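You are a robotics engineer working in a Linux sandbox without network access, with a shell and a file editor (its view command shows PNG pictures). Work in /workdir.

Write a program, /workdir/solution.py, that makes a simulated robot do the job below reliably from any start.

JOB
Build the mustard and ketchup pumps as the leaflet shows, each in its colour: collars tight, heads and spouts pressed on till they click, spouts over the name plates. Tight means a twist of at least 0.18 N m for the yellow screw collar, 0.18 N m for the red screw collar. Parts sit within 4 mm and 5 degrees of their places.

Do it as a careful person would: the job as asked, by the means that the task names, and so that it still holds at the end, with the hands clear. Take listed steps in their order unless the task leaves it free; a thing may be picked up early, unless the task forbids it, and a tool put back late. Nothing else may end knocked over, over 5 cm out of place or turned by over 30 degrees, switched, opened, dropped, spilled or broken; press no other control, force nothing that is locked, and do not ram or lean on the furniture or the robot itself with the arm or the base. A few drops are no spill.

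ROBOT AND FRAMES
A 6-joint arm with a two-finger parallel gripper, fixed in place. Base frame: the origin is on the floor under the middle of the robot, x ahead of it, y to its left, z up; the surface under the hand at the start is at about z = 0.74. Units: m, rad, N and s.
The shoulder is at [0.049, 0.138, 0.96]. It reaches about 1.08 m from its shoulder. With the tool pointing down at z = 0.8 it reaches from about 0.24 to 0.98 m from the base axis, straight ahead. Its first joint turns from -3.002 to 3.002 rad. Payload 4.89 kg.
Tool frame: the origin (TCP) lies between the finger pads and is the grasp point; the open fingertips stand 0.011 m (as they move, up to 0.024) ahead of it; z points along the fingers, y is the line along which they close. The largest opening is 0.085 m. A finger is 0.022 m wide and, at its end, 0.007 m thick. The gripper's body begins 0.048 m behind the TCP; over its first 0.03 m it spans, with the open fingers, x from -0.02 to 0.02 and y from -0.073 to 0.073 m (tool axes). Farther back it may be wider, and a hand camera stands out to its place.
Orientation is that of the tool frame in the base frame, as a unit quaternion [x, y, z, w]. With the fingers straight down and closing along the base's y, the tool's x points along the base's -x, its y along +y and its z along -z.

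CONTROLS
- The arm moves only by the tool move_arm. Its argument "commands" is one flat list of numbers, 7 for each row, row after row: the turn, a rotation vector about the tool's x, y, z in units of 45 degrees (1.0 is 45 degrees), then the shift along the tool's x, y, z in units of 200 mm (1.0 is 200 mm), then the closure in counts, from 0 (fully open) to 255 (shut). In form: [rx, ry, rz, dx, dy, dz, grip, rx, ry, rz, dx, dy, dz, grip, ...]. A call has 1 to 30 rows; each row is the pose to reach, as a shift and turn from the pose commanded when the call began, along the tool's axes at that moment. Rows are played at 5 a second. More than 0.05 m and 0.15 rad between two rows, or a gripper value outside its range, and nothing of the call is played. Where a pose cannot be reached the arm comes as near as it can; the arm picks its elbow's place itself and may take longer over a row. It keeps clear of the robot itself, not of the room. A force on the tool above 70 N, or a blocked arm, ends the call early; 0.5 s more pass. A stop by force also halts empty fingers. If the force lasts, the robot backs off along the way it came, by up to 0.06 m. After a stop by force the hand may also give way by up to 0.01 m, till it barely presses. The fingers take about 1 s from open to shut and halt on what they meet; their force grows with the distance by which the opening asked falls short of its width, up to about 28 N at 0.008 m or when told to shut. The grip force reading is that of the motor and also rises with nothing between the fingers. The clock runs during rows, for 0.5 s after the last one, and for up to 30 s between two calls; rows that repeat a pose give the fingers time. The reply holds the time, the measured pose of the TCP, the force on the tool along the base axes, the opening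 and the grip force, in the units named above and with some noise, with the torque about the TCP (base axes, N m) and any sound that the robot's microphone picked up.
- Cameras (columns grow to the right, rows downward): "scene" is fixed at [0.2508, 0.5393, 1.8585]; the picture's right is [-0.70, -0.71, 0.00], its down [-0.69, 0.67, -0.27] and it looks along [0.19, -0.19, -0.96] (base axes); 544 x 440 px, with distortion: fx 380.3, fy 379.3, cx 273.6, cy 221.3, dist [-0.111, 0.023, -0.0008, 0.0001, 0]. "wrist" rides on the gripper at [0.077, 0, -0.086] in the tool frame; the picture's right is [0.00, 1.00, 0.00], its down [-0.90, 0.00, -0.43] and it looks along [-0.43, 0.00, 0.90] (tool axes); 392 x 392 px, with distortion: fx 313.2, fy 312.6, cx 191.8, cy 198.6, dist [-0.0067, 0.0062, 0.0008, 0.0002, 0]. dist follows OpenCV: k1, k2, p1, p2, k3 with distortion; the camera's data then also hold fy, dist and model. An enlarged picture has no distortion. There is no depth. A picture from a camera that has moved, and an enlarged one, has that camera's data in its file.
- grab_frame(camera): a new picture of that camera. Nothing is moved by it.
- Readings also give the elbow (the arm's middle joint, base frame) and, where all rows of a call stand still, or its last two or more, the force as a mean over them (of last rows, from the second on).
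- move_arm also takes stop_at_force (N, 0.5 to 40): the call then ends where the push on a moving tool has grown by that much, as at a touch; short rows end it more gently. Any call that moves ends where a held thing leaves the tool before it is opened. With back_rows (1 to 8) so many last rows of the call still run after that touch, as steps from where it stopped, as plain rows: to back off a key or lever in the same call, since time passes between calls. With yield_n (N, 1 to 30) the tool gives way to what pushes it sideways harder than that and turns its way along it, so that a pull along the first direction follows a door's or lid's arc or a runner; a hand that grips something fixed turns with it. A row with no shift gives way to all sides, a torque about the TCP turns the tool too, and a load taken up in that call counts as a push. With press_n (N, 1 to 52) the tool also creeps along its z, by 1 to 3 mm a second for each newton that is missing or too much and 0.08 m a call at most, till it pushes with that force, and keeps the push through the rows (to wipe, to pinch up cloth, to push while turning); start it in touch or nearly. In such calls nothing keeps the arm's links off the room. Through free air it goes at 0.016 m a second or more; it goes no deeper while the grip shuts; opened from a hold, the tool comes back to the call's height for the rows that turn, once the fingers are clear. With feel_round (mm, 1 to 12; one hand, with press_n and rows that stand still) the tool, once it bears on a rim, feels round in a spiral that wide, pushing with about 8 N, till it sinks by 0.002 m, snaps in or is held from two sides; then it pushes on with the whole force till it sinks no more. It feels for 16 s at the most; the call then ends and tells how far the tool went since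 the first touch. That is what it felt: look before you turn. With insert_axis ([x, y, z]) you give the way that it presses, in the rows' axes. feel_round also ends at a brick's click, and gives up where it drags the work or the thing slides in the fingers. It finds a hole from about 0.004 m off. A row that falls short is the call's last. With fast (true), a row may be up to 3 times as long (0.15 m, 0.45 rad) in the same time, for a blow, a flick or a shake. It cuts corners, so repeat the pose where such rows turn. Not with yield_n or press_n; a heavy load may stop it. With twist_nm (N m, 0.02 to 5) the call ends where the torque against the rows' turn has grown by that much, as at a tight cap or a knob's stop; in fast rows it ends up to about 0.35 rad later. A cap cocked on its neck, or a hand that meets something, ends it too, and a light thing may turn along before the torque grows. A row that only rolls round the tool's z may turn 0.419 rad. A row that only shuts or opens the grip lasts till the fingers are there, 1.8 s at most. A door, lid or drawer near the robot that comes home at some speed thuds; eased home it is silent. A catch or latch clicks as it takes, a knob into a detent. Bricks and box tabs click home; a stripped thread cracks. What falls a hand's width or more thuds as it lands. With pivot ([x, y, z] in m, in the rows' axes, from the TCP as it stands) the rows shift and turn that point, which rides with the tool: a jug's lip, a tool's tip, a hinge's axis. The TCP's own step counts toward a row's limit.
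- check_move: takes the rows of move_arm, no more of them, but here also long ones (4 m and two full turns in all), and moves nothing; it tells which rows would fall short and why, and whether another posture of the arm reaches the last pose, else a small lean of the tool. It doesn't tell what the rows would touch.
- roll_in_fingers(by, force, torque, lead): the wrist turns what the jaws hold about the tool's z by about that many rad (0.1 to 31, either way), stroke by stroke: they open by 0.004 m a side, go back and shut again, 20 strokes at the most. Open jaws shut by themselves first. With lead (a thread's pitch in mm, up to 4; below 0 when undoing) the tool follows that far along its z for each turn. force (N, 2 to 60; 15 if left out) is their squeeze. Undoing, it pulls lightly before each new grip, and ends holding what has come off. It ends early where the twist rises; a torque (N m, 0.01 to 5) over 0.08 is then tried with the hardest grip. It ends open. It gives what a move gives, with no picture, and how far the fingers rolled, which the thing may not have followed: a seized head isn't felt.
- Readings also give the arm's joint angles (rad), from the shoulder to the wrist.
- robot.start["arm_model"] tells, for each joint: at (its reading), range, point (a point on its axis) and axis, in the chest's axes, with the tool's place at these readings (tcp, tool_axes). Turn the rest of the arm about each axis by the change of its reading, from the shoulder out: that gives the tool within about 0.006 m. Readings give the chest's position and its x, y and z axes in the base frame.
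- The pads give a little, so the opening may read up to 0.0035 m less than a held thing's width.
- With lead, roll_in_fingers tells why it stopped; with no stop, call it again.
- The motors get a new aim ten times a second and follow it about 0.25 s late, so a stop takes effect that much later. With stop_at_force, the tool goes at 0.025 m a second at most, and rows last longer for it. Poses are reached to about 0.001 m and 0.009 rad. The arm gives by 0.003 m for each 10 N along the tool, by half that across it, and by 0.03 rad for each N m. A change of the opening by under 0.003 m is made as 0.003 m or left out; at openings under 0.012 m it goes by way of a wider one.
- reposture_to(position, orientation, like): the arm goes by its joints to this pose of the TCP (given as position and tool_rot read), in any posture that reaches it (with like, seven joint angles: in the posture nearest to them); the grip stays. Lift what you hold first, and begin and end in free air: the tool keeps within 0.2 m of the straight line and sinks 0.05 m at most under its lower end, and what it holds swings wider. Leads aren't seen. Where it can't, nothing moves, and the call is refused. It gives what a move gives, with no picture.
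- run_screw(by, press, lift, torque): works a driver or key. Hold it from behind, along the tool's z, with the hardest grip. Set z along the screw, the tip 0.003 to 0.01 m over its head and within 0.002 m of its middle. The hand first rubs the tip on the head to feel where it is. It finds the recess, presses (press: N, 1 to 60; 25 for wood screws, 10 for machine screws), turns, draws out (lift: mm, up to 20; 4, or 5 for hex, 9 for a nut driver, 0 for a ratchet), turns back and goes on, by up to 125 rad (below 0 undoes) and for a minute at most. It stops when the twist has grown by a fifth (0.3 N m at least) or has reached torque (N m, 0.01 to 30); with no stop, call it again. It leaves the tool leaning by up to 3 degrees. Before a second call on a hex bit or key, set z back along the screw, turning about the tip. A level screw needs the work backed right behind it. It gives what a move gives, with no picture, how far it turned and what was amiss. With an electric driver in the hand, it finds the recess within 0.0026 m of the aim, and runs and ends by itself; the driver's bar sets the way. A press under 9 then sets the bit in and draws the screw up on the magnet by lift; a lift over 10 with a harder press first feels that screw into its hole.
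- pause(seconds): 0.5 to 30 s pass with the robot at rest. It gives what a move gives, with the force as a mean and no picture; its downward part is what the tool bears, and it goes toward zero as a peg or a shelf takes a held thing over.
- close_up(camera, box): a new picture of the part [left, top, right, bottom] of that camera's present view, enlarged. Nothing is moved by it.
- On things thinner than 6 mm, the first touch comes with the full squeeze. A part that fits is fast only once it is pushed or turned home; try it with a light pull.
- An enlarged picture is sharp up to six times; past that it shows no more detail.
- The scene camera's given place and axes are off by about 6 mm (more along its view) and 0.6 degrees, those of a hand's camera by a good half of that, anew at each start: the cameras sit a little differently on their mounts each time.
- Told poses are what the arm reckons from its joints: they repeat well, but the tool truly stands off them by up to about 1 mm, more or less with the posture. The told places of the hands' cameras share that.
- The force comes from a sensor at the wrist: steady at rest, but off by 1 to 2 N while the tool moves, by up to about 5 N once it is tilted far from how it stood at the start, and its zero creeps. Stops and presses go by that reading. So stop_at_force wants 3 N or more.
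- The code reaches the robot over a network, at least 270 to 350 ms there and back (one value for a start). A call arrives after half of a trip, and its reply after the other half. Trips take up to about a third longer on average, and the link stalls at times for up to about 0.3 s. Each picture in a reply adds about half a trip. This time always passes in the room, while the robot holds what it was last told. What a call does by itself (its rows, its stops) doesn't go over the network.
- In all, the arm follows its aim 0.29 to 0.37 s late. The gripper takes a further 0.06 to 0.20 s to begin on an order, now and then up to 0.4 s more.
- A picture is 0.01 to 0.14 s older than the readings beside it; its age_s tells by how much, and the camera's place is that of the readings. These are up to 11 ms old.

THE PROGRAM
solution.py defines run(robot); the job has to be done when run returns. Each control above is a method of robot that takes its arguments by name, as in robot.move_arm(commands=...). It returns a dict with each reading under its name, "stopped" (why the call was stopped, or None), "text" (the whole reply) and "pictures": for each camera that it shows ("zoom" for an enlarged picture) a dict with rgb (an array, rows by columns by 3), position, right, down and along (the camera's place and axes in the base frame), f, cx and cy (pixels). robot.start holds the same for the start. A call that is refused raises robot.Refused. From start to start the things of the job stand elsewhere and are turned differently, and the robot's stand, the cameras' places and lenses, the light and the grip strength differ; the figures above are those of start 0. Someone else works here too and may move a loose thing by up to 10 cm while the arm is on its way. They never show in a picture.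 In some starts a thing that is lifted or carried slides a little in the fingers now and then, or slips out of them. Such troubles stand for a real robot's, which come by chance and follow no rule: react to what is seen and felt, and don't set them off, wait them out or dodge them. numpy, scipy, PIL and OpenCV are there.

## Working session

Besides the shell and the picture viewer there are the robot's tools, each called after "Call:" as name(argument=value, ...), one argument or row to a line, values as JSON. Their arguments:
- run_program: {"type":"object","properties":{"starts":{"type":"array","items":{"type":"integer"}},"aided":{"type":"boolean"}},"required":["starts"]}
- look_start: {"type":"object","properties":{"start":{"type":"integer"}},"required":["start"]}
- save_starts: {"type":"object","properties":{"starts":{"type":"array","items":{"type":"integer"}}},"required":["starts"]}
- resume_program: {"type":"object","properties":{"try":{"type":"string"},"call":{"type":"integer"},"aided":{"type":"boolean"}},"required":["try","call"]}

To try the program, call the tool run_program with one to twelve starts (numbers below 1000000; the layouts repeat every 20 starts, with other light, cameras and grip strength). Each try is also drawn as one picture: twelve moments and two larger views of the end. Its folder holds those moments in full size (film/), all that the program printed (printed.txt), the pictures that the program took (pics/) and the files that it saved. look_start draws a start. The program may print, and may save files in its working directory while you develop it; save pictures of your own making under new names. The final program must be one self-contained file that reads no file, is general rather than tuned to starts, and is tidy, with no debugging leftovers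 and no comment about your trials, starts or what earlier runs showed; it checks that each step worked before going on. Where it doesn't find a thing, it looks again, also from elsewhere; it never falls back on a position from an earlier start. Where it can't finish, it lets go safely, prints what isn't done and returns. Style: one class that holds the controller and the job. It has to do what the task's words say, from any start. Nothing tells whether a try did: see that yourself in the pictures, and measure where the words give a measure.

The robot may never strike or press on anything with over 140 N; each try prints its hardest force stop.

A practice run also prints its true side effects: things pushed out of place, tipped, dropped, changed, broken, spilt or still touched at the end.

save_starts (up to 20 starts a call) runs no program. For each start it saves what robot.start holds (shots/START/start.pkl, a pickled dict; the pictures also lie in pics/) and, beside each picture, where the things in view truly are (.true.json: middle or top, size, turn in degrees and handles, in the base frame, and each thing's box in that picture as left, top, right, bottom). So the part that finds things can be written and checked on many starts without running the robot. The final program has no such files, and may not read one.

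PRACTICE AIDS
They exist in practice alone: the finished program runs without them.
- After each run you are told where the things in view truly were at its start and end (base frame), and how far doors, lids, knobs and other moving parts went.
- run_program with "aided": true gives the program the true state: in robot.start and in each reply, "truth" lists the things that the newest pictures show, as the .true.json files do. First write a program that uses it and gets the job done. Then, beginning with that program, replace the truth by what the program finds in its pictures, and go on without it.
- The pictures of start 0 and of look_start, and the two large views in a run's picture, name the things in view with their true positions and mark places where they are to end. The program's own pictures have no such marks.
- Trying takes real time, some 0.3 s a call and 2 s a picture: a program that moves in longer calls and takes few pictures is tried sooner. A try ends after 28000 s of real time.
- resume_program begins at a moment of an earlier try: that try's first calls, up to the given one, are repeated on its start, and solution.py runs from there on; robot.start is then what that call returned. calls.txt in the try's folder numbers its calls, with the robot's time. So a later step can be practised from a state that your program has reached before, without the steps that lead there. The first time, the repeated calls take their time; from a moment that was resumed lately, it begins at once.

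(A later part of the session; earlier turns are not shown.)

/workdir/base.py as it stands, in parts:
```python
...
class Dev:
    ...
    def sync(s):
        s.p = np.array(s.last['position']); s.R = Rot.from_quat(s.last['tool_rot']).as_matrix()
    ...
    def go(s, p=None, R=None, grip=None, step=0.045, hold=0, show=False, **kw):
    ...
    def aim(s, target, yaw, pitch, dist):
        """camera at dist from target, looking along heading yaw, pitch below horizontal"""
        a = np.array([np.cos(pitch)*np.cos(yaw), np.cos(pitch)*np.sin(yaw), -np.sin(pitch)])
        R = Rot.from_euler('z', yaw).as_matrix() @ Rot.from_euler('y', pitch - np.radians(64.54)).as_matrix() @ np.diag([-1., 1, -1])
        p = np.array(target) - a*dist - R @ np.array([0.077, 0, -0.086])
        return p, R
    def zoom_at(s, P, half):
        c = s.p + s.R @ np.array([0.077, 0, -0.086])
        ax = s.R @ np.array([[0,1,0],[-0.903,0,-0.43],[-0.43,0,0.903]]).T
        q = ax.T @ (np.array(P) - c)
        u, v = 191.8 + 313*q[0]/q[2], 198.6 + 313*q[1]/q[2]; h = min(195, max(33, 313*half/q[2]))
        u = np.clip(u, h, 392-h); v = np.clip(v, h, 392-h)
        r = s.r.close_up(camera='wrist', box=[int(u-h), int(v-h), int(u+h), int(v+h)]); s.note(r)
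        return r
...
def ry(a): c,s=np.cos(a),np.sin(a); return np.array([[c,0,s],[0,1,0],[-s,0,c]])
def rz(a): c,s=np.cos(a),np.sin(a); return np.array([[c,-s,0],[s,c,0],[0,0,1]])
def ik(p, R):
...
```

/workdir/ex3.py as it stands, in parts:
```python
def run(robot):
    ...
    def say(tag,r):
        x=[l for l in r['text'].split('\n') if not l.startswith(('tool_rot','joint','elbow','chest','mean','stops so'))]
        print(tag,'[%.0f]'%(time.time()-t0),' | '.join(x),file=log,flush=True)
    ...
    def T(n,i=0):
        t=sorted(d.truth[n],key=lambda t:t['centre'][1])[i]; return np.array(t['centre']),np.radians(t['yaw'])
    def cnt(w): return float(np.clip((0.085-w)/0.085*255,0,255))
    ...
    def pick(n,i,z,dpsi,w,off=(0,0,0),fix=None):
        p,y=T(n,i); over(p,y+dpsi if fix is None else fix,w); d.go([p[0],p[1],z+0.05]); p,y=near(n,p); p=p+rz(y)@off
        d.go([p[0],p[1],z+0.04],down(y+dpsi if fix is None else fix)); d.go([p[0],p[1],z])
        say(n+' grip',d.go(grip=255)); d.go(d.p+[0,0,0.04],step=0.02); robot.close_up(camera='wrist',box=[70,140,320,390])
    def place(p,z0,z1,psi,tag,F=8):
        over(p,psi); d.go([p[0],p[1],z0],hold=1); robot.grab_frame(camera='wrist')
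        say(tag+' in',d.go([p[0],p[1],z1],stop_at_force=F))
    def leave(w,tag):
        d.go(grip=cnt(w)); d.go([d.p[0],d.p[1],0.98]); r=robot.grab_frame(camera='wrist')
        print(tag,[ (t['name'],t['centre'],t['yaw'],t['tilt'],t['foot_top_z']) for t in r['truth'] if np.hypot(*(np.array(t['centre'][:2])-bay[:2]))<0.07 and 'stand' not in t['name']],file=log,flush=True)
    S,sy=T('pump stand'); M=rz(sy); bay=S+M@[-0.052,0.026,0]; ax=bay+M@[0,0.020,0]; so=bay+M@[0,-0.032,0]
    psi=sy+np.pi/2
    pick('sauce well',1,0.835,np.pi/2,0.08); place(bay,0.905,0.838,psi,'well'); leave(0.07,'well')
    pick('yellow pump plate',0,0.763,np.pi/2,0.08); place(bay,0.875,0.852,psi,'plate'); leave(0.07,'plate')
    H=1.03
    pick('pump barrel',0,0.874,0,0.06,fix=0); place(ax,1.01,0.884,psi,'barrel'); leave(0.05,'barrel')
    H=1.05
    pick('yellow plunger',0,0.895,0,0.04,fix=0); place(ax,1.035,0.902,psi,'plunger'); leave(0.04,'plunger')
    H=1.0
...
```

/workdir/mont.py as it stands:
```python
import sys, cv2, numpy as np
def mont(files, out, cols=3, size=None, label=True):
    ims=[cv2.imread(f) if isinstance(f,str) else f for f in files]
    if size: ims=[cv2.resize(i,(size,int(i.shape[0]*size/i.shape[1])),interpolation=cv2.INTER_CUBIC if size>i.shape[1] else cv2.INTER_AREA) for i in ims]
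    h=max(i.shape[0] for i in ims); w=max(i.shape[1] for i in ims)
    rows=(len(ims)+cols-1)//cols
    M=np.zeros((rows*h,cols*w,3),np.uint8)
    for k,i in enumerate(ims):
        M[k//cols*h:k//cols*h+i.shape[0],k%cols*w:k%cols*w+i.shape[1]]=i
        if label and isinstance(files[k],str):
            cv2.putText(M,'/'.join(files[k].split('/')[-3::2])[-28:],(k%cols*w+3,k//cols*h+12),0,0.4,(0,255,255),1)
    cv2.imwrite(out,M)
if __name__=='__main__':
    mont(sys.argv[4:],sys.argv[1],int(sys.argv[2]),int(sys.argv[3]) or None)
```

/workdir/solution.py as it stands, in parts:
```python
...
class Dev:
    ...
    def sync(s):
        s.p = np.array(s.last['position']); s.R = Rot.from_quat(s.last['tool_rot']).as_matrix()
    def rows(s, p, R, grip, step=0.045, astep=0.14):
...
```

```bash
cd /workdir; cat runs/*9_start24/log.txt | sed 's/contact_force/F/; s/wrist_torque/T/; s/gripper_force/gf/; s/position/p/; s/the force on the tool changed.*//' | grep -v '^\[' | grep -v '\[(' | cut -c1-110; grep -n -B7 -m1 roll runs/009_start4/calls.txt;  ls -la --time-style=full-iso runs/009_start*/solution.py runs/009_start*/log.txt; python3 mont.py v/a.png 4 0 $(ls runs/009_start4/pics/*_zoom.png)
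```

```text
sauce well grip [8] t: 9.1 | p: [0.6213, 0.3571, 0.8348] | F: [-0.4, 0.7, -0.1] | T: [-0.09, -0.08, 0.01] | gr
well in [27] t: 21.6 | p: [0.672, 0.1811, 0.8448] | F: [0.2, -0.2, 1.0] | T: [0.04, 0.04, 0.0] | grip_width: 0
yellow pump plate grip [47] t: 39.7 | p: [0.4588, 0.1976, 0.7634] | F: [-0.1, 0.2, -0.2] | T: [-0.03, -0.02, 0
plate in [67] t: 53.7 | p: [0.6718, 0.1806, 0.8608] | F: [0.2, 0.3, 1.1] | T: [-0.05, 0.01, -0.01] | grip_widt
pump barrel grip [80] t: 67.6 | p: [0.778, 0.0652, 0.8734] | F: [0.6, 0.0, 0.3] | T: [-0.02, 0.09, 0.0] | grip
barrel in [104] t: 81.2 | p: [0.6922, 0.181, 0.8926] | F: [0.4, 0.2, 0.6] | T: [-0.03, -0.01, 0.0] | grip_widt
yellow plunger grip [121] t: 95.0 | p: [0.7476, 0.4002, 0.8953] | F: [-0.2, 0.1, -0.3] | T: [-0.02, -0.02, 0.0
plunger in [141] t: 109.4 | p: [0.6922, 0.181, 0.9124] | F: [0.1, 0.1, 1.0] | T: [-0.01, -0.02, 0.01] | grip_w
red screw collar grip [160] t: 124.5 | p: [0.4683, 0.0004, 0.7688] | F: [0.4, -0.2, 0.5] | T: [0.01, 0.06, 0.0
collar in [185] t: 137.4 | p: [0.6921, 0.1811, 0.8873] | F: [0.1, 0.4, 0.5] | T: [-0.05, 0.02, 0.0] | grip_wid
roll [270] t: 182.9 | p: [0.692, 0.1795, 0.8879] | F: [-0.3, 0.2, 0.1] | T: [-0.02, -0.04, -0.01] | grip_width
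roll [379] t: 238.1 | p: [0.6913, 0.1792, 0.8889] | F: [-0.2, 0.4, 0.0] | T: [-0.05, -0.02, 0.0] | grip_width:
roll [477] t: 292.4 | p: [0.691, 0.1788, 0.8902] | F: [0.1, 0.1, 0.7] | T: [-0.01, 0.03, -0.01] | grip_width: 
yellow pump head grip [495] t: 307.6 | p: [0.3922, 0.3418, 0.7707] | F: [-0.3, -0.2, 0.0] | T: [0.01, -0.03, 0
head in [512] t: 318.6 | p: [0.6931, 0.1812, 0.9386] | F: [0.3, 0.4, -0.8] | T: [-0.06, 0.06, 0.0] | grip_widt
press [520] t: 321.8 | p: [0.6936, 0.1811, 0.9329] | F: [-1.2, 0.0, 24.2] | T: [-0.04, -0.02, 0.02] | grip_wid
yellow spout grip [539] t: 337.2 | p: [0.7482, 0.4794, 0.8012] | F: [0.3, 0.4, 0.3] | T: [-0.02, 0.05, 0.01] |
spout in [552] t: 348.8 | p: [0.6385, 0.1812, 0.8835] | F: [-0.6, -0.2, 1.4] | T: [0.03, -0.06, 0.0] | grip_wi
press [564] t: 352.0 | p: [0.6387, 0.1812, 0.8816] | F: [-5.7, -0.7, 24.4] | T: [0.01, 0.13, 0.04] | grip_widt
76-76 121.6 s close_up
77-77 123.7 s move_arm
78-78 126.4 s move_arm
79-79 128.0 s move_arm
80-80 128.3 s grab_frame
81-81 130.9 s move_arm
82-82 131.3 s grab_frame
83:83 154.5 s roll_in_fingers
-rw-r--r-- 1 agent agent 7228 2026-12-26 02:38:32.205974963 +0000 runs/009_start24/log.txt
-rw-r--r-- 1 agent agent 7234 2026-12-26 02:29:00.674739387 +0000 runs/009_start24/solution.py
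-rw-r--r-- 1 agent agent 7236 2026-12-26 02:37:11.077978606 +0000 runs/009_start4/log.txt
-rw-r--r-- 1 agent agent 7234 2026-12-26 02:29:00.692750397 +0000 runs/009_start4/solution.py
```

View /workdir/v/a.png

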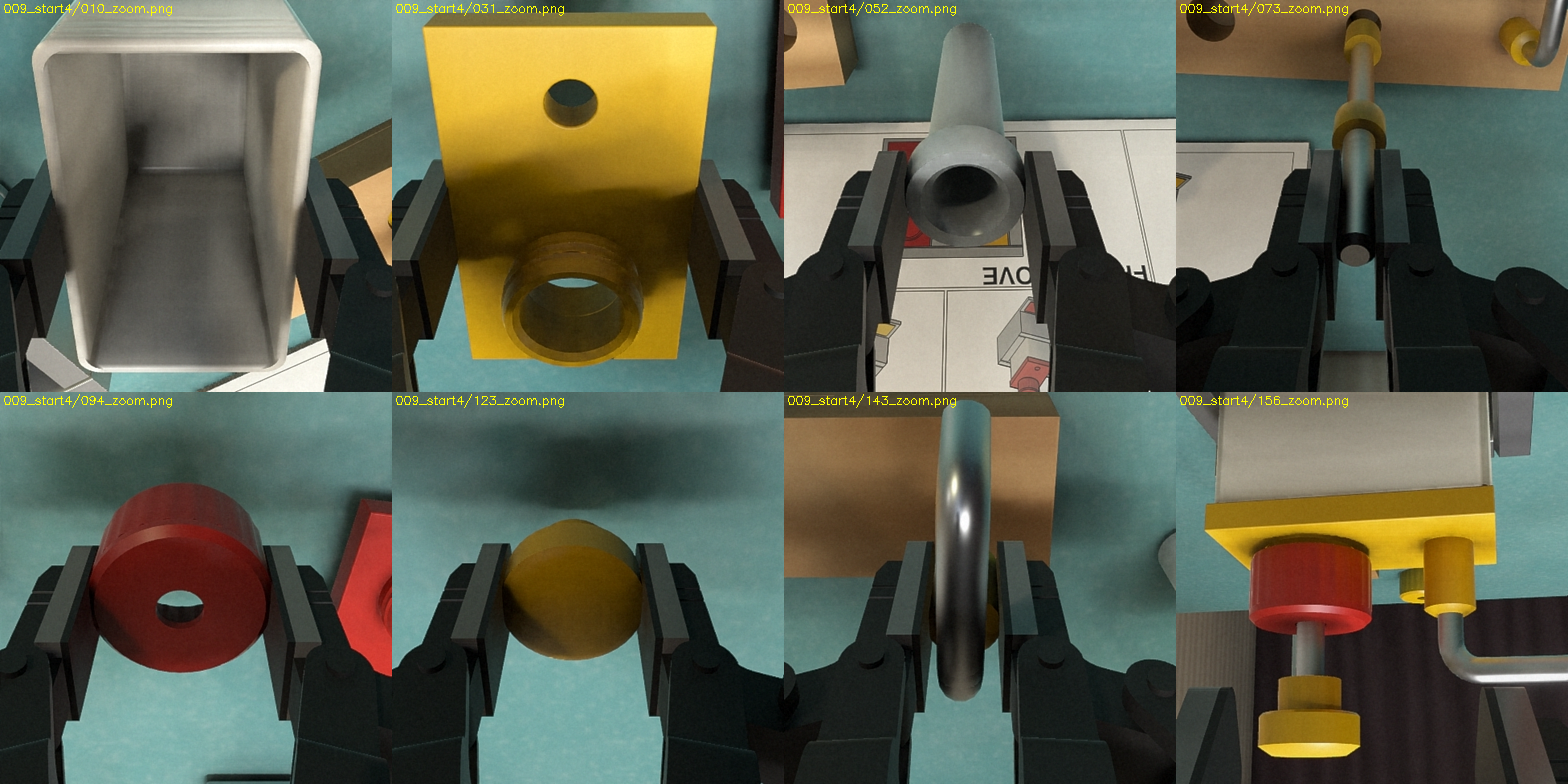

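```bash
cd /workdir; grep -A1 '^roll' runs/*9_start24/log.txt | cut -c1-420; sed -n 62,72p runs/009_start24/calls.txt
python3 - <<'EOF'
s=open('ex3.py').read()
i=s.index("    S,sy=T('pump stand')")
s=s[:i]+"""    S,sy=np.array([0.646,0.129,0.771]),-np.pi/2; M=rz(sy); bay=S+M@[-0.052,0.026,0]; ax=bay+M@[0,0.020,0]; so=bay+M@[0,-0.032,0]
    psi=0
    d.last=robot.pause(seconds=0.5); d.sync(); d.grip=cnt(0.04)
    d.truth['yellow screw collar']=[dict(centre=[0.696,0.623,0.752],yaw=0)]
    H=0.96
    pick('yellow screw collar',0,0.768,0,0.07,fix=0.5); d.sync(); place(ax,0.95,0.88,psi,'collar')
    say('feel',d.go(hold=3,press_n=6,feel_round=3)); d.sync()
    say('back',d.go(d.p-[0,0,-0.0015])); d.sync()
    for k in range(8):
        r=robot.roll_in_fingers(by=2.6,force=15,torque=0.25,lead=3); say('roll',r); d.last=r; d.sync()
        r=robot.grab_frame(camera='wrist'); print([(t['name'],t['centre'],t['yaw'],t['foot_top_z']) for t in r['truth'] if 'collar' in t['name'] or 'plate' in t['name']],file=log,flush=True)
        if 'twist' in d.last['text']: break
"""
open('ex4.py','w').write(s)
EOF
cat base.py ex4.py > solution.py
```

```text
roll [270] t: 182.9 | position: [0.692, 0.1795, 0.8879] | contact_force: [-0.3, 0.2, 0.1] | wrist_torque: [-0.02, -0.04, -0.01] | grip_width: 0.0655 | gripper_force: 0.1 | fingers rolled: 12.008 | strokes: 5
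[{'name': 'yellow screw collar', 'centre': [0.696, 0.623, 0.752], 'size': [0.044, 0.044, 0.024], 'yaw': 122.0, 'tilt': 0, 'foot_top_z': [0.74, 0.764]}, {'name': 'red screw collar', 'centre': [0.692, 0.18, 0.87], 'size': [0.044, 0.044, 0.024], 'yaw': -7.0, 'tilt': 0, 'foot_top_z': [0.858, 0.882]}]
roll [379] t: 238.1 | position: [0.6913, 0.1792, 0.8889] | contact_force: [-0.2, 0.4, 0.0] | wrist_torque: [-0.05, -0.02, 0.0] | grip_width: 0.0647 | gripper_force: 0.1 | fingers rolled: 12.008 | strokes: 5
[{'name': 'yellow screw collar', 'centre': [0.696, 0.623, 0.752], 'size': [0.044, 0.044, 0.024], 'yaw': 122.0, 'tilt': 0, 'foot_top_z': [0.74, 0.764]}, {'name': 'red screw collar', 'centre': [0.691, 0.179, 0.87], 'size': [0.044, 0.044, 0.024], 'yaw': 25.0, 'tilt': 0, 'foot_top_z': [0.858, 0.882]}]
roll [477] t: 292.4 | position: [0.691, 0.1788, 0.8902] | contact_force: [0.1, 0.1, 0.7] | wrist_torque: [-0.01, 0.03, -0.01] | grip_width: 0.0645 | gripper_force: 0.0 | fingers rolled: 12.008 | strokes: 5
[{'name': 'yellow screw collar', 'centre': [0.696, 0.623, 0.752], 'size': [0.044, 0.044, 0.024], 'yaw': 122.0, 'tilt': 0, 'foot_top_z': [0.74, 0.764]}, {'name': 'red screw collar', 'centre': [0.691, 0.179, 0.87], 'size': [0.044, 0.044, 0.024], 'yaw': 56.0, 'tilt': 0, 'foot_top_z': [0.858, 0.882]}]
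62 102.5 s move_arm
63 102.9 s grab_frame
64 109.4 s move_arm
65 111.2 s move_arm
66 112.6 s move_arm
67 113.0 s grab_frame
68 114.4 s move_arm
69 116.9 s move_arm
70 118.9 s move_arm
71 119.3 s grab_frame
72 120.7 s move_arm
```

Call:
resume_program(
  try="009_start24",
  call=67,
  aided=true,
)

```text
start 24: the program ran to its end; ended at 266 s after 26 calls; force stops 0; side effects: none; picture: runs/010_start24/film.png
truly, at the start (base frame, m): pump stand middle [0.646, 0.129, 0.771], turned -90.0 degrees; sauce well middle [0.621, 0.357, 0.787], turned -125.0 degrees; yellow pump plate middle [0.459, 0.197, 0.755], turned 75.0 degrees; pump barrel middle [0.796, 0.573, 0.799], turned -110.0 degrees; yellow plunger middle [0.747, 0.4, 0.822], turned -93.0 degrees; sauce well middle [0.638, -0.179, 0.787], turned 9.0 degrees; red pump plate middle [0.454, 0.102, 0.755], turned 82.0 degrees; pump barrel middle [0.778, 0.065, 0.799], turned 144.0 degrees; red plunger middle [0.778, -0.11, 0.822], turned -86.0 degrees; yellow screw collar middle [0.696, 0.623, 0.752], turned 122.0 degrees; yellow pump head middle [0.391, 0.341, 0.753], turned -95.0 degrees; yellow spout middle [0.726, 0.481, 0.788], turned -93.0 degrees; red screw collar middle [0.469, 0.0, 0.752], turned -38.0 degrees; red pump head middle [0.429, -0.072, 0.753], turned -80.0 degrees; red spout middle [0.759, -0.192, 0.788], turned -86.0 degrees; drying block middle [0.747, 0.4, 0.757], turned -93.0 degrees
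truly, at the end (base frame, m): pump stand middle [0.646, 0.129, 0.771], turned -90.0 degrees; sauce well middle [0.672, 0.18, 0.797], turned -90.0 degrees; yellow pump plate middle [0.672, 0.18, 0.852], turned -89.0 degrees; pump barrel middle [0.796, 0.573, 0.799], turned -110.0 degrees; yellow plunger middle [0.691, 0.181, 0.839], turned -91.0 degrees; sauce well middle [0.638, -0.179, 0.787], turned 9.0 degrees; red pump plate middle [0.454, 0.102, 0.755], turned 82.0 degrees; pump barrel middle [0.691, 0.181, 0.818], turned 146.0 degrees; red plunger middle [0.778, -0.11, 0.822], turned -86.0 degrees; yellow screw collar middle [0.691, 0.181, 0.87], turned 84.0 degrees; yellow pump head middle [0.391, 0.341, 0.753], turned -95.0 degrees; yellow spout middle [0.726, 0.481, 0.788], turned -93.0 degrees; red screw collar middle [0.469, 0.0, 0.752], turned -38.0 degrees; red pump head middle [0.429, -0.072, 0.753], turned -80.0 degrees; red spout middle [0.759, -0.192, 0.788], turned -86.0 degrees; pump leaflet middle [0.934, 0.154, 0.873], turned -90.0 degrees
stopped stopped in row 2: the force on the tool changed by as much as was asked; the commanded pose now lies on the row's line, as far along as the tool got
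```

```bash
cd /workdir; ls runs | tail -1; cat runs/$(ls runs | tail -1)/log.txt | sed 's/contact_force/F/; s/wrist_torque/T/; s/gripper_force/gf/; s/position/p/; s/the force on the tool changed.*//'
```

```text
010_start24
yellow screw collar grip [6] t: 125.3 | p: [0.6964, 0.6227, 0.768] | F: [0.5, 0.2, 0.8] | T: [-0.01, 0.08, 0.0] | grip_width: 0.0445 | gf: 29.6
collar in [16] t: 138.2 | p: [0.6912, 0.1808, 0.8926] | F: [-0.3, 0.1, 1.7] | T: [-0.03, -0.08, 0.0] | grip_width: 0.0445 | gf: 29.7 | stopped in row 2: 
feel [40] t: 155.8 | p: [0.6919, 0.1778, 0.8925] | F: [1.9, 3.7, 3.7] | T: [0.05, -0.19, 0.01] | grip_width: 0.0445 | gf: 29.9 | the tool went since the first touch: [0.0008, -0.0028, 0.0002]
back [42] t: 157.1 | p: [0.6915, 0.1779, 0.8925] | F: [1.7, 3.8, 2.1] | T: [0.15, -0.16, -0.03] | grip_width: 0.0445 | gf: 30.0
roll [53] t: 166.2 | p: [0.69, 0.1776, 0.8904] | F: [-0.2, 0.1, 0.3] | T: [-0.01, -0.02, -0.02] | grip_width: 0.0663 | gf: 0.1 | fingers rolled: 2.601 | strokes: 2
[('yellow pump plate', [0.671, 0.18, 0.852], -90.0, [0.837, 0.867]), ('red pump plate', [0.454, 0.102, 0.755], 82.0, [0.74, 0.77]), ('yellow screw collar', [0.69, 0.18, 0.875], -57.0, [0.863, 0.887]), ('red screw collar', [0.469, 0.0, 0.752], -38.0, [0.74, 0.764])]
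roll [74] t: 193.2 | p: [0.6906, 0.1788, 0.8894] | F: [0.3, 0.2, 0.1] | T: [-0.03, 0.04, -0.02] | grip_width: 0.0663 | gf: 0.1 | fingers rolled: 2.601 | strokes: 3
[('yellow pump plate', [0.672, 0.181, 0.852], -92.0, [0.837, 0.867]), ('red pump plate', [0.454, 0.102, 0.755], 82.0, [0.74, 0.77]), ('yellow screw collar', [0.691, 0.18, 0.874], 155.0, [0.862, 0.886]), ('red screw collar', [0.469, 0.0, 0.752], -38.0, [0.74, 0.764])]
roll [89] t: 211.1 | p: [0.691, 0.1795, 0.8888] | F: [-0.5, -0.3, -0.1] | T: [0.03, -0.06, 0.0] | grip_width: 0.0663 | gf: 0.1 | fingers rolled: 2.601 | strokes: 2
[('yellow pump plate', [0.672, 0.181, 0.852], -92.0, [0.837, 0.867]), ('red pump plate', [0.454, 0.102, 0.755], 82.0, [0.74, 0.77]), ('yellow screw collar', [0.691, 0.18, 0.873], 7.0, [0.861, 0.885]), ('red screw collar', [0.469, 0.0, 0.752], -38.0, [0.74, 0.764])]
roll [113] t: 238.1 | p: [0.6905, 0.1789, 0.8884] | F: [-0.1, 0.0, -0.6] | T: [0.0, -0.01, 0.0] | grip_width: 0.0663 | gf: 0.0 | fingers rolled: 2.601 | strokes: 3
[('yellow pump plate', [0.672, 0.181, 0.852], -92.0, [0.837, 0.867]), ('red pump plate', [0.454, 0.102, 0.755], 82.0, [0.74, 0.77]), ('yellow screw collar', [0.691, 0.18, 0.872], -142.0, [0.86, 0.884]), ('red screw collar', [0.469, 0.0, 0.752], -38.0, [0.74, 0.764])]
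roll [138] t: 265.0 | p: [0.6907, 0.1788, 0.8883] | F: [0.3, 0.0, 0.3] | T: [-0.01, 0.06, 0.0] | grip_width: 0.066 | gf: 0.1 | fingers rolled: 1.745 | strokes: 3 | stopped: the twist at the wrist rose to the torque asked for
[('yellow pump plate', [0.672, 0.18, 0.852], -89.0, [0.837, 0.867]), ('red pump plate', [0.454, 0.102, 0.755], 82.0, [0.74, 0.77]), ('yellow screw collar', [0.691, 0.181, 0.87], 84.0, [0.858, 0.882]), ('red screw collar', [0.469, 0.0, 0.752], -38.0, [0.74, 0.764])]
```

```bash
cd /workdir
tail -5 runs/010_start24/calls.txt
python3 - <<'EOF'
s=open('ex3.py').read()
i=s.index("    S,sy=T('pump stand')")
s=s[:i]+"""    d.last=robot.pause(seconds=0.5); d.sync()
    def st():
        r=robot.grab_frame(camera='wrist'); print([(t['name'],t['centre'],t['yaw'],t['foot_top_z']) for t in r['truth'] if 'yellow' in t['name'] and ('collar' in t['name'] or 'plate' in t['name'])],file=log,flush=True)
    say('grip',d.go(grip=255,hold=3))
    for k in range(22):
        r=d.go(R=d.R@rz(0.04),hold=2); print(k,r['wrist_torque'],r['joint angles'][-1],r.get('heard'),file=log)
        if k%3==2: st()
        if r.get('heard'): break
    st()
"""
open('ex4.py','w').write(s)
EOF
cat base.py ex4.py > solution.py
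```

```text
89 211.5 s grab_frame
90 238.1 s roll_in_fingers
91 238.5 s grab_frame
92 265.0 s roll_in_fingers
93 265.4 s grab_frame
```

Call:
resume_program(
  try="010_start24",
  call=92,
  aided=true,
)

```text
start 24: the program ran to its end; ended at 310 s after 32 calls; force stops 0; side effects: sp collar0 is still touched; picture: runs/011_start24/film.png
truly, at the start (base frame, m): pump stand middle [0.646, 0.129, 0.771], turned -90.0 degrees; sauce well middle [0.621, 0.357, 0.787], turned -125.0 degrees; yellow pump plate middle [0.459, 0.197, 0.755], turned 75.0 degrees; pump barrel middle [0.796, 0.573, 0.799], turned -110.0 degrees; yellow plunger middle [0.747, 0.4, 0.822], turned -93.0 degrees; sauce well middle [0.638, -0.179, 0.787], turned 9.0 degrees; red pump plate middle [0.454, 0.102, 0.755], turned 82.0 degrees; pump barrel middle [0.778, 0.065, 0.799], turned 144.0 degrees; red plunger middle [0.778, -0.11, 0.822], turned -86.0 degrees; yellow screw collar middle [0.696, 0.623, 0.752], turned 122.0 degrees; yellow pump head middle [0.391, 0.341, 0.753], turned -95.0 degrees; yellow spout middle [0.726, 0.481, 0.788], turned -93.0 degrees; red screw collar middle [0.469, 0.0, 0.752], turned -38.0 degrees; red pump head middle [0.429, -0.072, 0.753], turned -80.0 degrees; red spout middle [0.759, -0.192, 0.788], turned -86.0 degrees; drying block middle [0.747, 0.4, 0.757], turned -93.0 degrees
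truly, at the end (base frame, m): pump stand middle [0.646, 0.129, 0.771], turned -90.0 degrees; sauce well middle [0.672, 0.181, 0.798], turned -91.0 degrees; yellow pump plate middle [0.672, 0.181, 0.852], turned -92.0 degrees; pump barrel middle [0.796, 0.573, 0.799], turned -110.0 degrees; yellow plunger middle [0.692, 0.18, 0.839], turned -97.0 degrees; sauce well middle [0.638, -0.179, 0.787], turned 9.0 degrees; red pump plate middle [0.454, 0.102, 0.755], turned 82.0 degrees; red plunger middle [0.778, -0.11, 0.822], turned -86.0 degrees; yellow screw collar middle [0.691, 0.18, 0.87], turned 71.0 degrees; yellow pump head middle [0.391, 0.341, 0.753], turned -95.0 degrees; yellow spout middle [0.726, 0.481, 0.788], turned -93.0 degrees; red screw collar middle [0.469, 0.0, 0.752], turned -38.0 degrees; red pump head middle [0.429, -0.072, 0.753], turned -80.0 degrees; red spout middle [0.759, -0.192, 0.788], turned -86.0 degrees; pump leaflet middle [0.934, 0.154, 0.873], turned -90.0 degrees; drying block middle [0.747, 0.4, 0.757], turned -93.0 degrees
```

```bash
cd /workdir; ls runs | tail -1; cat runs/$(ls runs | tail -1)/log.txt | sed 's/contact_force/F/; s/wrist_torque/T/; s/gripper_force/gf/; s/position/p/; s/the force on the tool changed.*//'
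```

```text
011_start24
grip [3] t: 268.8 | p: [0.6908, 0.179, 0.8883] | F: [0.4, 0.1, 0.1] | T: [-0.02, 0.08, -0.01] | grip_width: 0.0429 | gf: 28.9
0 [0.0, 0.07, 0.02] 1.51 None
1 [-0.06, 0.09, 0.39] 1.538 None
2 [0.0, 0.01, 0.56] 1.576 None
[('yellow pump plate', [0.672, 0.181, 0.852], -92.0, [0.837, 0.867]), ('yellow screw collar', [0.691, 0.18, 0.87], 78.0, [0.858, 0.883])]
3 [-0.01, 0.09, 0.66] 1.611 None
4 [0.03, 0.03, 0.78] 1.646 None
5 [0.05, 0.03, 0.89] 1.682 None
[('yellow pump plate', [0.672, 0.181, 0.852], -93.0, [0.837, 0.867]), ('yellow screw collar', [0.691, 0.18, 0.87], 74.0, [0.858, 0.882])]
6 [-0.09, 0.03, 0.7] 1.728 None
7 [-0.06, 0.09, 0.64] 1.772 None
8 [-0.1, 0.05, 0.59] 1.815 None
[('yellow pump plate', [0.672, 0.181, 0.852], -92.0, [0.837, 0.867]), ('yellow screw collar', [0.691, 0.18, 0.87], 73.0, [0.858, 0.882])]
9 [-0.04, 0.01, 0.56] 1.854 None
10 [-0.11, 0.02, 0.52] 1.892 None
11 [-0.03, 0.16, 0.45] 1.939 None
[('yellow pump plate', [0.672, 0.181, 0.852], -92.0, [0.837, 0.867]), ('yellow screw collar', [0.691, 0.18, 0.87], 72.0, [0.858, 0.883])]
12 [0.02, 0.0, 0.42] 1.976 None
13 [-0.02, 0.1, 0.37] 2.018 None
14 [-0.04, -0.02, 0.32] 2.063 None
[('yellow pump plate', [0.672, 0.181, 0.852], -92.0, [0.837, 0.867]), ('yellow screw collar', [0.691, 0.18, 0.87], 72.0, [0.858, 0.882])]
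15 [-0.16, -0.01, 0.18] 2.108 None
16 [-0.02, -0.07, 0.11] 2.149 None
17 [-0.08, -0.01, 0.39] 2.182 None
[('yellow pump plate', [0.672, 0.181, 0.852], -92.0, [0.837, 0.867]), ('yellow screw collar', [0.691, 0.18, 0.87], 72.0, [0.858, 0.882])]
18 [-0.05, 0.0, 0.63] 2.213 None
19 [-0.07, 0.05, 0.83] 2.244 None
20 [-0.06, -0.03, 0.73] 2.286 None
[('yellow pump plate', [0.672, 0.181, 0.852], -93.0, [0.837, 0.867]), ('yellow screw collar', [0.691, 0.18, 0.87], 71.0, [0.858, 0.882])]
21 [-0.08, 0.05, 0.61] 2.334 None
[('yellow pump plate', [0.672, 0.181, 0.852], -92.0, [0.837, 0.867]), ('yellow screw collar', [0.691, 0.18, 0.87], 71.0, [0.858, 0.882])]
```

```bash
cd /workdir
cat > ex5.py <<'EOF'
def run(robot):
    d = Dev(robot); t0=time.time(); rec=[]
    def shot(tag,r):
        p=r['pictures']; k=list(p)[0]; rec.append(dict(tag=tag,pic=p[k],truth=r.get('truth'),reading={a:b for a,b in d.last.items() if a not in('pictures','truth')}))
    def pose(head,r,z,tilt):
        a=np.radians(head); return np.array([0.06+r*np.cos(a),r*np.sin(a),z]), rz(a)@ry(np.radians(tilt))@np.diag([-1.,1,-1])
    d.go([d.p[0],d.p[1],1.15]); d.sync()
    for h,r in ((-22,0.66),(3,0.66),(28,0.66),(53,0.66),(50,0.43),(15,0.43),(-20,0.43)):
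        d.go(*pose(h,r,1.13,10)); d.sync(); shot('survey',robot.grab_frame(camera='wrist'))
    shot('scene',robot.grab_frame(camera='scene'))
    t=d.truth['pump stand'][0]; S=np.array(t['centre']); h=np.arctan2(S[1],S[0]-0.06)
    for dy,pitch,dist in ((-125,64.54,0.33),(-45,80,0.28),(0,45,0.32),(60,64.54,0.36),(140,64.54,0.30)):
        p,R=d.aim(S,h+np.radians(dy),np.radians(pitch),dist)
        if ik(p,R) is None: continue
        d.go(p,R); d.sync(); shot('stand',d.zoom_at(S,0.125))
    pickle.dump(dict(rec=rec,truth=d.truth,start=robot.start),open('rec.pkl','wb'))
    print('wall',time.time()-t0)
EOF
cat base.py ex5.py > solution.py
```

```text
(no output)
```

Call:
run_program(
  starts=[101,102,107,108,111,114,117,119],
  aided=true,
)

```text
start 101: the program ran to its end; ended at 41 s after 26 calls; force stops 0; side effects: none; picture: runs/012_start101/film.png
truly, at the start (base frame, m): pump stand middle [0.608, 0.219, 0.771], turned 0.0 degrees; sauce well middle [0.58, 0.471, 0.787], turned -171.0 degrees; yellow pump plate middle [0.445, 0.497, 0.755], turned 7.0 degrees; pump barrel middle [0.897, 0.414, 0.799], turned 104.0 degrees; yellow plunger middle [0.717, 0.5, 0.822], turned -122.0 degrees; sauce well middle [0.558, 0.056, 0.787], turned 92.0 degrees; red pump plate middle [0.636, -0.25, 0.755], turned 4.0 degrees; pump barrel middle [0.416, -0.045, 0.799], turned -76.0 degrees; red plunger middle [0.68, -0.018, 0.822], turned -76.0 degrees; yellow screw collar middle [0.775, 0.671, 0.752], turned 23.0 degrees; yellow pump head middle [0.62, 0.702, 0.753], turned 128.0 degrees; yellow spout middle [0.739, 0.58, 0.788], turned -122.0 degrees; red screw collar middle [0.554, -0.178, 0.752], turned 8.0 degrees; red pump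 head middle [0.745, -0.204, 0.753], turned 16.0 degrees; red spout middle [0.676, -0.101, 0.788], turned -76.0 degrees; drying block middle [0.68, -0.018, 0.757], turned -76.0 degrees
truly, at the end (base frame, m): pump stand middle [0.608, 0.219, 0.771], turned 0.0 degrees; sauce well middle [0.58, 0.471, 0.787], turned -171.0 degrees; yellow pump plate middle [0.445, 0.497, 0.755], turned 7.0 degrees; pump barrel middle [0.897, 0.414, 0.799], turned 104.0 degrees; yellow plunger middle [0.717, 0.5, 0.822], turned -122.0 degrees; sauce well middle [0.558, 0.056, 0.787], turned 92.0 degrees; red pump plate middle [0.636, -0.25, 0.755], turned 4.0 degrees; yellow screw collar middle [0.775, 0.671, 0.752], turned 23.0 degrees; yellow pump head middle [0.62, 0.702, 0.753], turned 128.0 degrees; yellow spout middle [0.739, 0.58, 0.788], turned -122.0 degrees; red screw collar middle [0.554, -0.178, 0.752], turned 8.0 degrees; red pump head middle [0.745, -0.204, 0.753], turned 16.0 degrees; red spout middle [0.676, -0.101, 0.788], turned -76.0 degrees; pump leaflet middle [0.893, 0.113, 0.873], turned -86.0 degrees; drying block middle [0.68, -0.018, 0.757], turned -76.0 degrees; drying block middle [0.717, 0.5, 0.757], turned -122.0 degrees
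wall 24.860166549682617

start 102: the program ran to its end; ended at 38 s after 26 calls; force stops 0; side effects: none; picture: runs/012_start102/film.png
truly, at the start (base frame, m): pump stand middle [0.657, 0.209, 0.771], turned 91.0 degrees; sauce well middle [0.397, 0.224, 0.787], turned -168.0 degrees; yellow pump plate middle [0.443, 0.617, 0.755], turned -100.0 degrees; pump barrel middle [0.6, 0.663, 0.799], turned 77.0 degrees; yellow plunger middle [0.665, 0.445, 0.822], turned -85.0 degrees; sauce well middle [0.309, 0.044, 0.787], turned 105.0 degrees; red pump plate middle [0.548, -0.023, 0.755], turned -46.0 degrees; pump barrel middle [0.598, -0.142, 0.799], turned 74.0 degrees; red plunger middle [0.705, -0.06, 0.822], turned -67.0 degrees; yellow screw collar middle [0.83, 0.491, 0.752], turned 126.0 degrees; yellow pump head middle [0.494, 0.431, 0.753], turned -94.0 degrees; yellow spout middle [0.634, 0.523, 0.788], turned -85.0 degrees; red screw collar middle [0.576, -0.22, 0.752], turned -178.0 degrees; red pump head middle [0.499, 0.147, 0.753], turned 26.0 degrees; red spout middle [0.713, -0.144, 0.788], turned -67.0 degrees; drying block middle [0.705, -0.06, 0.757], turned -67.0 degrees
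truly, at the end (base frame, m): pump stand middle [0.657, 0.209, 0.771], turned 91.0 degrees; sauce well middle [0.397, 0.224, 0.787], turned -168.0 degrees; yellow pump plate middle [0.443, 0.617, 0.755], turned -100.0 degrees; pump barrel middle [0.6, 0.663, 0.799], turned 77.0 degrees; yellow plunger middle [0.665, 0.445, 0.822], turned -85.0 degrees; sauce well middle [0.309, 0.044, 0.787], turned 105.0 degrees; red pump plate middle [0.548, -0.023, 0.755], turned -46.0 degrees; yellow screw collar middle [0.83, 0.491, 0.752], turned 126.0 degrees; yellow pump head middle [0.494, 0.431, 0.753], turned -94.0 degrees; yellow spout middle [0.634, 0.523, 0.788], turned -85.0 degrees; red screw collar middle [0.576, -0.22, 0.752], turned -178.0 degrees; red pump head middle [0.499, 0.147, 0.753], turned 26.0 degrees; red spout middle [0.713, -0.144, 0.788], turned -67.0 degrees; pump leaflet middle [0.899, 0.122, 0.873], turned -91.0 degrees; drying block middle [0.705, -0.06, 0.757], turned -67.0 degrees; drying block middle [0.665, 0.445, 0.757], turned -85.0 degrees
wall 28.58740258216858

start 107: the program ran to its end; ended at 41 s after 26 calls; force stops 0; side effects: none; picture: runs/012_start107/film.png
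truly, at the start (base frame, m): pump stand middle [0.845, 0.061, 0.771], turned -84.0 degrees; sauce well middle [0.576, 0.09, 0.787], turned 75.0 degrees; yellow pump plate middle [0.77, 0.32, 0.755], turned -3.0 degrees; pump barrel middle [0.798, 0.485, 0.799], turned 19.0 degrees; yellow plunger middle [0.903, 0.353, 0.822], turned -97.0 degrees; sauce well middle [0.6, -0.057, 0.787], turned -108.0 degrees; red pump plate middle [0.727, -0.236, 0.755], turned 84.0 degrees; pump barrel middle [0.701, -0.152, 0.799], turned -29.0 degrees; red plunger middle [0.854, -0.229, 0.822], turned -97.0 degrees; yellow screw collar middle [0.68, 0.391, 0.752], turned 29.0 degrees; yellow pump head middle [0.729, 0.495, 0.753], turned -36.0 degrees; yellow spout middle [0.888, 0.436, 0.788], turned -97.0 degrees; red screw collar middle [0.772, -0.425, 0.752], turned 158.0 degrees; red pump head middle [0.999, -0.281, 0.753], turned -130.0 degrees; red spout middle [0.82, -0.305, 0.788], turned -97.0 degrees
truly, at the end (base frame, m): pump stand middle [0.845, 0.061, 0.771], turned -84.0 degrees; sauce well middle [0.576, 0.09, 0.787], turned 75.0 degrees; yellow pump plate middle [0.77, 0.32, 0.755], turned -3.0 degrees; pump barrel middle [0.798, 0.485, 0.799], turned 19.0 degrees; yellow plunger middle [0.903, 0.353, 0.822], turned -97.0 degrees; sauce well middle [0.6, -0.057, 0.787], turned -108.0 degrees; red pump plate middle [0.727, -0.236, 0.755], turned 84.0 degrees; pump barrel middle [0.701, -0.152, 0.799], turned -29.0 degrees; red plunger middle [0.854, -0.229, 0.822], turned -97.0 degrees; yellow screw collar middle [0.68, 0.391, 0.752], turned 29.0 degrees; yellow pump head middle [0.729, 0.495, 0.753], turned -36.0 degrees; yellow spout middle [0.888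, 0.436, 0.788], turned -97.0 degrees; red screw collar middle [0.772, -0.425, 0.752], turned 158.0 degrees; red pump head middle [0.999, -0.281, 0.753], turned -130.0 degrees; red spout middle [0.82, -0.305, 0.788], turned -97.0 degrees; pump leaflet middle [1.083, 0.078, 0.873], turned -88.0 degrees
wall 24.697484254837036

start 108: the program ran to its end; ended at 41 s after 26 calls; force stops 0; side effects: none; picture: runs/012_start108/film.png
truly, at the start (base frame, m): pump stand middle [0.794, 0.187, 0.771], turned -143.0 degrees; sauce well middle [0.569, 0.343, 0.787], turned 170.0 degrees; yellow pump plate middle [0.856, 0.699, 0.755], turned 111.0 degrees; pump barrel middle [0.751, 0.463, 0.799], turned -140.0 degrees; yellow plunger middle [0.846, 0.475, 0.822], turned -86.0 degrees; sauce well middle [0.525, 0.005, 0.787], turned -17.0 degrees; red pump plate middle [0.647, -0.048, 0.755], turned -6.0 degrees; pump barrel middle [0.964, -0.052, 0.799], turned -167.0 degrees; red plunger middle [0.824, -0.083, 0.822], turned -83.0 degrees; yellow screw collar middle [0.548, 0.456, 0.752], turned -5.0 degrees; yellow pump head middle [0.652, 0.411, 0.753], turned 106.0 degrees; yellow spout middle [0.816, 0.553, 0.788], turned -86.0 degrees; red screw collar middle [0.614, -0.197, 0.752], turned 72.0 degrees; red pump head middle [0.563, 0.099, 0.753], turned -175.0 degrees; red spout middle [0.809, -0.166, 0.788], turned -83.0 degrees
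truly, at the end (base frame, m): pump stand middle [0.794, 0.187, 0.771], turned -143.0 degrees; sauce well middle [0.569, 0.343, 0.787], turned 170.0 degrees; yellow pump plate middle [0.856, 0.699, 0.755], turned 111.0 degrees; pump barrel middle [0.751, 0.463, 0.799], turned -140.0 degrees; yellow plunger middle [0.846, 0.475, 0.822], turned -86.0 degrees; sauce well middle [0.525, 0.005, 0.787], turned -17.0 degrees; red pump plate middle [0.647, -0.048, 0.755], turned -6.0 degrees; red plunger middle [0.824, -0.083, 0.822], turned -83.0 degrees; yellow screw collar middle [0.548, 0.456, 0.752], turned -5.0 degrees; yellow pump head middle [0.652, 0.411, 0.753], turned 106.0 degrees; yellow spout middle [0.816, 0.553, 0.788], turned -86.0 degrees; red screw collar middle [0.614, -0.197, 0.752], turned 72.0 degrees; red pump head middle [0.563, 0.099, 0.753], turned -175.0 degrees; red spout middle [0.809, -0.166, 0.788], turned -83.0 degrees; pump leaflet middle [1.045, 0.21, 0.873], turned -91.0 degrees; drying block middle [0.824, -0.083, 0.757], turned -83.0 degrees
wall 31.460057258605957

start 111: the program ran to its end; ended at 40 s after 26 calls; force stops 0; side effects: none; picture: runs/012_start111/film.png
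truly, at the start (base frame, m): pump stand middle [0.728, 0.158, 0.771], turned -89.0 degrees; sauce well middle [0.593, 0.331, 0.787], turned 101.0 degrees; yellow pump plate middle [0.716, 0.613, 0.755], turned -78.0 degrees; pump barrel middle [0.893, 0.257, 0.799], turned 82.0 degrees; yellow plunger middle [0.749, 0.426, 0.822], turned -57.0 degrees; sauce well middle [0.881, -0.288, 0.787], turned 96.0 degrees; red pump plate middle [0.545, 0.136, 0.755], turned 179.0 degrees; pump barrel middle [0.684, -0.037, 0.799], turned -43.0 degrees; red plunger middle [0.866, -0.086, 0.822], turned -81.0 degrees; yellow screw collar middle [0.97, 0.464, 0.752], turned -44.0 degrees; yellow pump head middle [0.876, 0.354, 0.753], turned -36.0 degrees; yellow spout middle [0.686, 0.48, 0.788], turned -57.0 degrees; red screw collar middle [0.772, -0.025, 0.752], turned 108.0 degrees; red pump head middle [0.643, -0.109, 0.753], turned -117.0 degrees; red spout middle [0.854, -0.169, 0.788], turned -81.0 degrees; drying block middle [0.866, -0.086, 0.757], turned -81.0 degrees
truly, at the end (base frame, m): pump stand middle [0.728, 0.158, 0.771], turned -89.0 degrees; sauce well middle [0.593, 0.331, 0.787], turned 101.0 degrees; yellow pump plate middle [0.716, 0.613, 0.755], turned -78.0 degrees; pump barrel middle [0.893, 0.257, 0.799], turned 82.0 degrees; yellow plunger middle [0.749, 0.426, 0.822], turned -57.0 degrees; sauce well middle [0.881, -0.288, 0.787], turned 96.0 degrees; red pump plate middle [0.545, 0.136, 0.755], turned 179.0 degrees; pump barrel middle [0.684, -0.037, 0.799], turned -43.0 degrees; red plunger middle [0.866, -0.086, 0.822], turned -81.0 degrees; yellow screw collar middle [0.97, 0.464, 0.752], turned -44.0 degrees; yellow pump head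 middle [0.876, 0.354, 0.753], turned -36.0 degrees; yellow spout middle [0.686, 0.48, 0.788], turned -57.0 degrees; red screw collar middle [0.772, -0.025, 0.752], turned 108.0 degrees; red pump head middle [0.643, -0.109, 0.753], turned -117.0 degrees; red spout middle [0.854, -0.169, 0.788], turned -81.0 degrees; pump leaflet middle [1.039, 0.137, 0.873], turned -91.0 degrees
wall 23.325705528259277

start 114: the program ran to its end; ended at 40 s after 26 calls; force stops 0; side effects: none; picture: runs/012_start114/film.png
truly, at the start (base frame, m): pump stand middle [0.592, 0.222, 0.771], turned 107.0 degrees; sauce well middle [0.353, 0.588, 0.787], turned 153.0 degrees; yellow pump plate middle [0.46, 0.408, 0.755], turned 87.0 degrees; pump barrel middle [0.716, 0.411, 0.799], turned -115.0 degrees; yellow plunger middle [0.652, 0.508, 0.822], turned -95.0 degrees; sauce well middle [0.406, 0.104, 0.787], turned -157.0 degrees; red pump plate middle [0.496, -0.077, 0.755], turned -105.0 degrees; pump barrel middle [0.807, -0.027, 0.799], turned 90.0 degrees; red plunger middle [0.7, -0.036, 0.822], turned -90.0 degrees; yellow screw collar middle [0.597, 0.707, 0.752], turned 85.0 degrees; yellow pump head middle [0.773, 0.583, 0.753], turned -111.0 degrees; yellow spout middle [0.635, 0.59, 0.788], turned -95.0 degrees; red screw collar middle [0.514, -0.197, 0.752], turned 112.0 degrees; red pump head middle [0.536, 0.054, 0.753], turned 149.0 degrees; red spout middle [0.675, -0.116, 0.788], turned -90.0 degrees
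truly, at the end (base frame, m): pump stand middle [0.592, 0.222, 0.771], turned 107.0 degrees; sauce well middle [0.353, 0.588, 0.787], turned 153.0 degrees; yellow pump plate middle [0.46, 0.408, 0.755], turned 87.0 degrees; pump barrel middle [0.716, 0.411, 0.799], turned -115.0 degrees; yellow plunger middle [0.652, 0.508, 0.822], turned -95.0 degrees; sauce well middle [0.406, 0.104, 0.787], turned -157.0 degrees; red pump plate middle [0.496, -0.077, 0.755], turned -105.0 degrees; pump barrel middle [0.807, -0.027, 0.799], turned 90.0 degrees; yellow screw collar middle [0.597, 0.707, 0.752], turned 85.0 degrees; yellow pump head middle [0.773, 0.583, 0.753], turned -111.0 degrees; yellow spout middle [0.635, 0.59, 0.788], turned -95.0 degrees; red pump head middle [0.536, 0.054, 0.753], turned 149.0 degrees; pump leaflet middle [0.874, 0.25, 0.873], turned -84.0 degrees; drying block middle [0.7, -0.036, 0.757], turned -90.0 degrees; drying block middle [0.652, 0.508, 0.757], turned -95.0 degrees
wall 29.80394983291626

start 117: the program ran to its end; ended at 40 s after 26 calls; force stops 0; side effects: none; picture: runs/012_start117/film.png
truly, at the start (base frame, m): pump stand middle [0.52, 0.222, 0.771], turned 71.0 degrees; sauce well middle [0.541, 0.709, 0.787], turned -135.0 degrees; yellow pump plate middle [0.502, 0.425, 0.755], turned 128.0 degrees; pump barrel middle [0.762, 0.377, 0.799], turned 108.0 degrees; yellow plunger middle [0.719, 0.425, 0.822], turned -95.0 degrees; sauce well middle [0.721, 0.089, 0.787], turned -78.0 degrees; red pump plate middle [0.604, -0.289, 0.755], turned -120.0 degrees; pump barrel middle [0.665, -0.103, 0.799], turned 57.0 degrees; red plunger middle [0.748, -0.075, 0.822], turned -90.0 degrees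; yellow screw collar middle [0.453, 0.544, 0.752], turned -51.0 degrees; yellow pump head middle [0.664, 0.601, 0.753], turned -147.0 degrees; yellow spout middle [0.702, 0.507, 0.788], turned -95.0 degrees; red screw collar middle [0.478, -0.02, 0.752], turned -117.0 degrees; red pump head middle [0.845, -0.145, 0.753], turned 154.0 degrees; red spout middle [0.724, -0.155, 0.788], turned -90.0 degrees; drying block middle [0.748, -0.075, 0.757], turned -90.0 degrees
truly, at the end (base frame, m): pump stand middle [0.52, 0.222, 0.771], turned 71.0 degrees; sauce well middle [0.541, 0.709, 0.787], turned -135.0 degrees; yellow pump plate middle [0.502, 0.425, 0.755], turned 128.0 degrees; pump barrel middle [0.762, 0.377, 0.799], turned 108.0 degrees; yellow plunger middle [0.719, 0.425, 0.822], turned -95.0 degrees; sauce well middle [0.721, 0.089, 0.787], turned -78.0 degrees; red pump plate middle [0.604, -0.289, 0.755], turned -120.0 degrees; pump barrel middle [0.665, -0.103, 0.799], turned 57.0 degrees; red plunger middle [0.748, -0.075, 0.822], turned -90.0 degrees; yellow screw collar middle [0.453, 0.544, 0.752], turned -51.0 degrees; yellow pump head middle [0.664, 0.601, 0.753], turned -147.0 degrees; yellow spout middle [0.702, 0.507, 0.788], turned -95.0 degrees; red screw collar middle [0.478, -0.02, 0.752], turned -117.0 degrees; red pump head middle [0.845, -0.145, 0.753], turned 154.0 degrees; red spout middle [0.724, -0.155, 0.788], turned -90.0 degrees; drying block middle [0.719, 0.425, 0.757], turned -95.0 degrees
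wall 23.943538188934326

start 119: the program ran to its end; ended at 42 s after 26 calls; force stops 0; side effects: none; picture: runs/012_start119/film.png
truly, at the start (base frame, m): pump stand middle [0.778, 0.153, 0.771], turned -80.0 degrees; sauce well middle [0.497, 0.235, 0.787], turned 124.0 degrees; yellow pump plate middle [0.543, 0.374, 0.755], turned 47.0 degrees; pump barrel middle [0.612, 0.046, 0.799], turned -119.0 degrees; yellow plunger middle [0.868, 0.399, 0.822], turned -90.0 degrees; sauce well middle [0.744, -0.067, 0.787], turned 77.0 degrees; red pump plate middle [0.993, -0.142, 0.755], turned 173.0 degrees; pump barrel middle [0.647, -0.01, 0.799], turned -180.0 degrees; red plunger middle [0.848, -0.125, 0.822], turned -90.0 degrees; yellow screw collar middle [0.674, 0.553, 0.752], turned -105.0 degrees; yellow pump head middle [0.668, 0.402, 0.753], turned -111.0 degrees; yellow spout middle [0.845, 0.479, 0.788], turned -90.0 degrees; red screw collar middle [0.513, -0.101, 0.752], turned -110.0 degrees; red pump head middle [0.749, -0.299, 0.753], turned 96.0 degrees; red spout middle [0.824, -0.205, 0.788], turned -90.0 degrees; drying block middle [0.848, -0.125, 0.757], turned -90.0 degrees
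truly, at the end (base frame, m): pump stand middle [0.778, 0.153, 0.771], turned -80.0 degrees; sauce well middle [0.497, 0.235, 0.787], turned 124.0 degrees; yellow pump plate middle [0.543, 0.374, 0.755], turned 47.0 degrees; pump barrel middle [0.612, 0.046, 0.799], turned -119.0 degrees; yellow plunger middle [0.868, 0.399, 0.822], turned -90.0 degrees; sauce well middle [0.744, -0.067, 0.787], turned 77.0 degrees; red pump plate middle [0.993, -0.142, 0.755], turned 173.0 degrees; pump barrel middle [0.647, -0.01, 0.799], turned -180.0 degrees; red plunger middle [0.848, -0.125, 0.822], turned -90.0 degrees; yellow screw collar middle [0.674, 0.553, 0.752], turned -105.0 degrees; yellow pump head middle [0.668, 0.402, 0.753], turned -111.0 degrees; yellow spout middle [0.845, 0.479, 0.788], turned -90.0 degrees; red screw collar middle [0.513, -0.101, 0.752], turned -110.0 degrees; red pump head middle [0.749, -0.299, 0.753], turned 96.0 degrees; red spout middle [0.824, -0.205, 0.788], turned -90.0 degrees; pump leaflet middle [1.034, 0.183, 0.873], turned -94.0 degrees
wall 30.660168409347534
```

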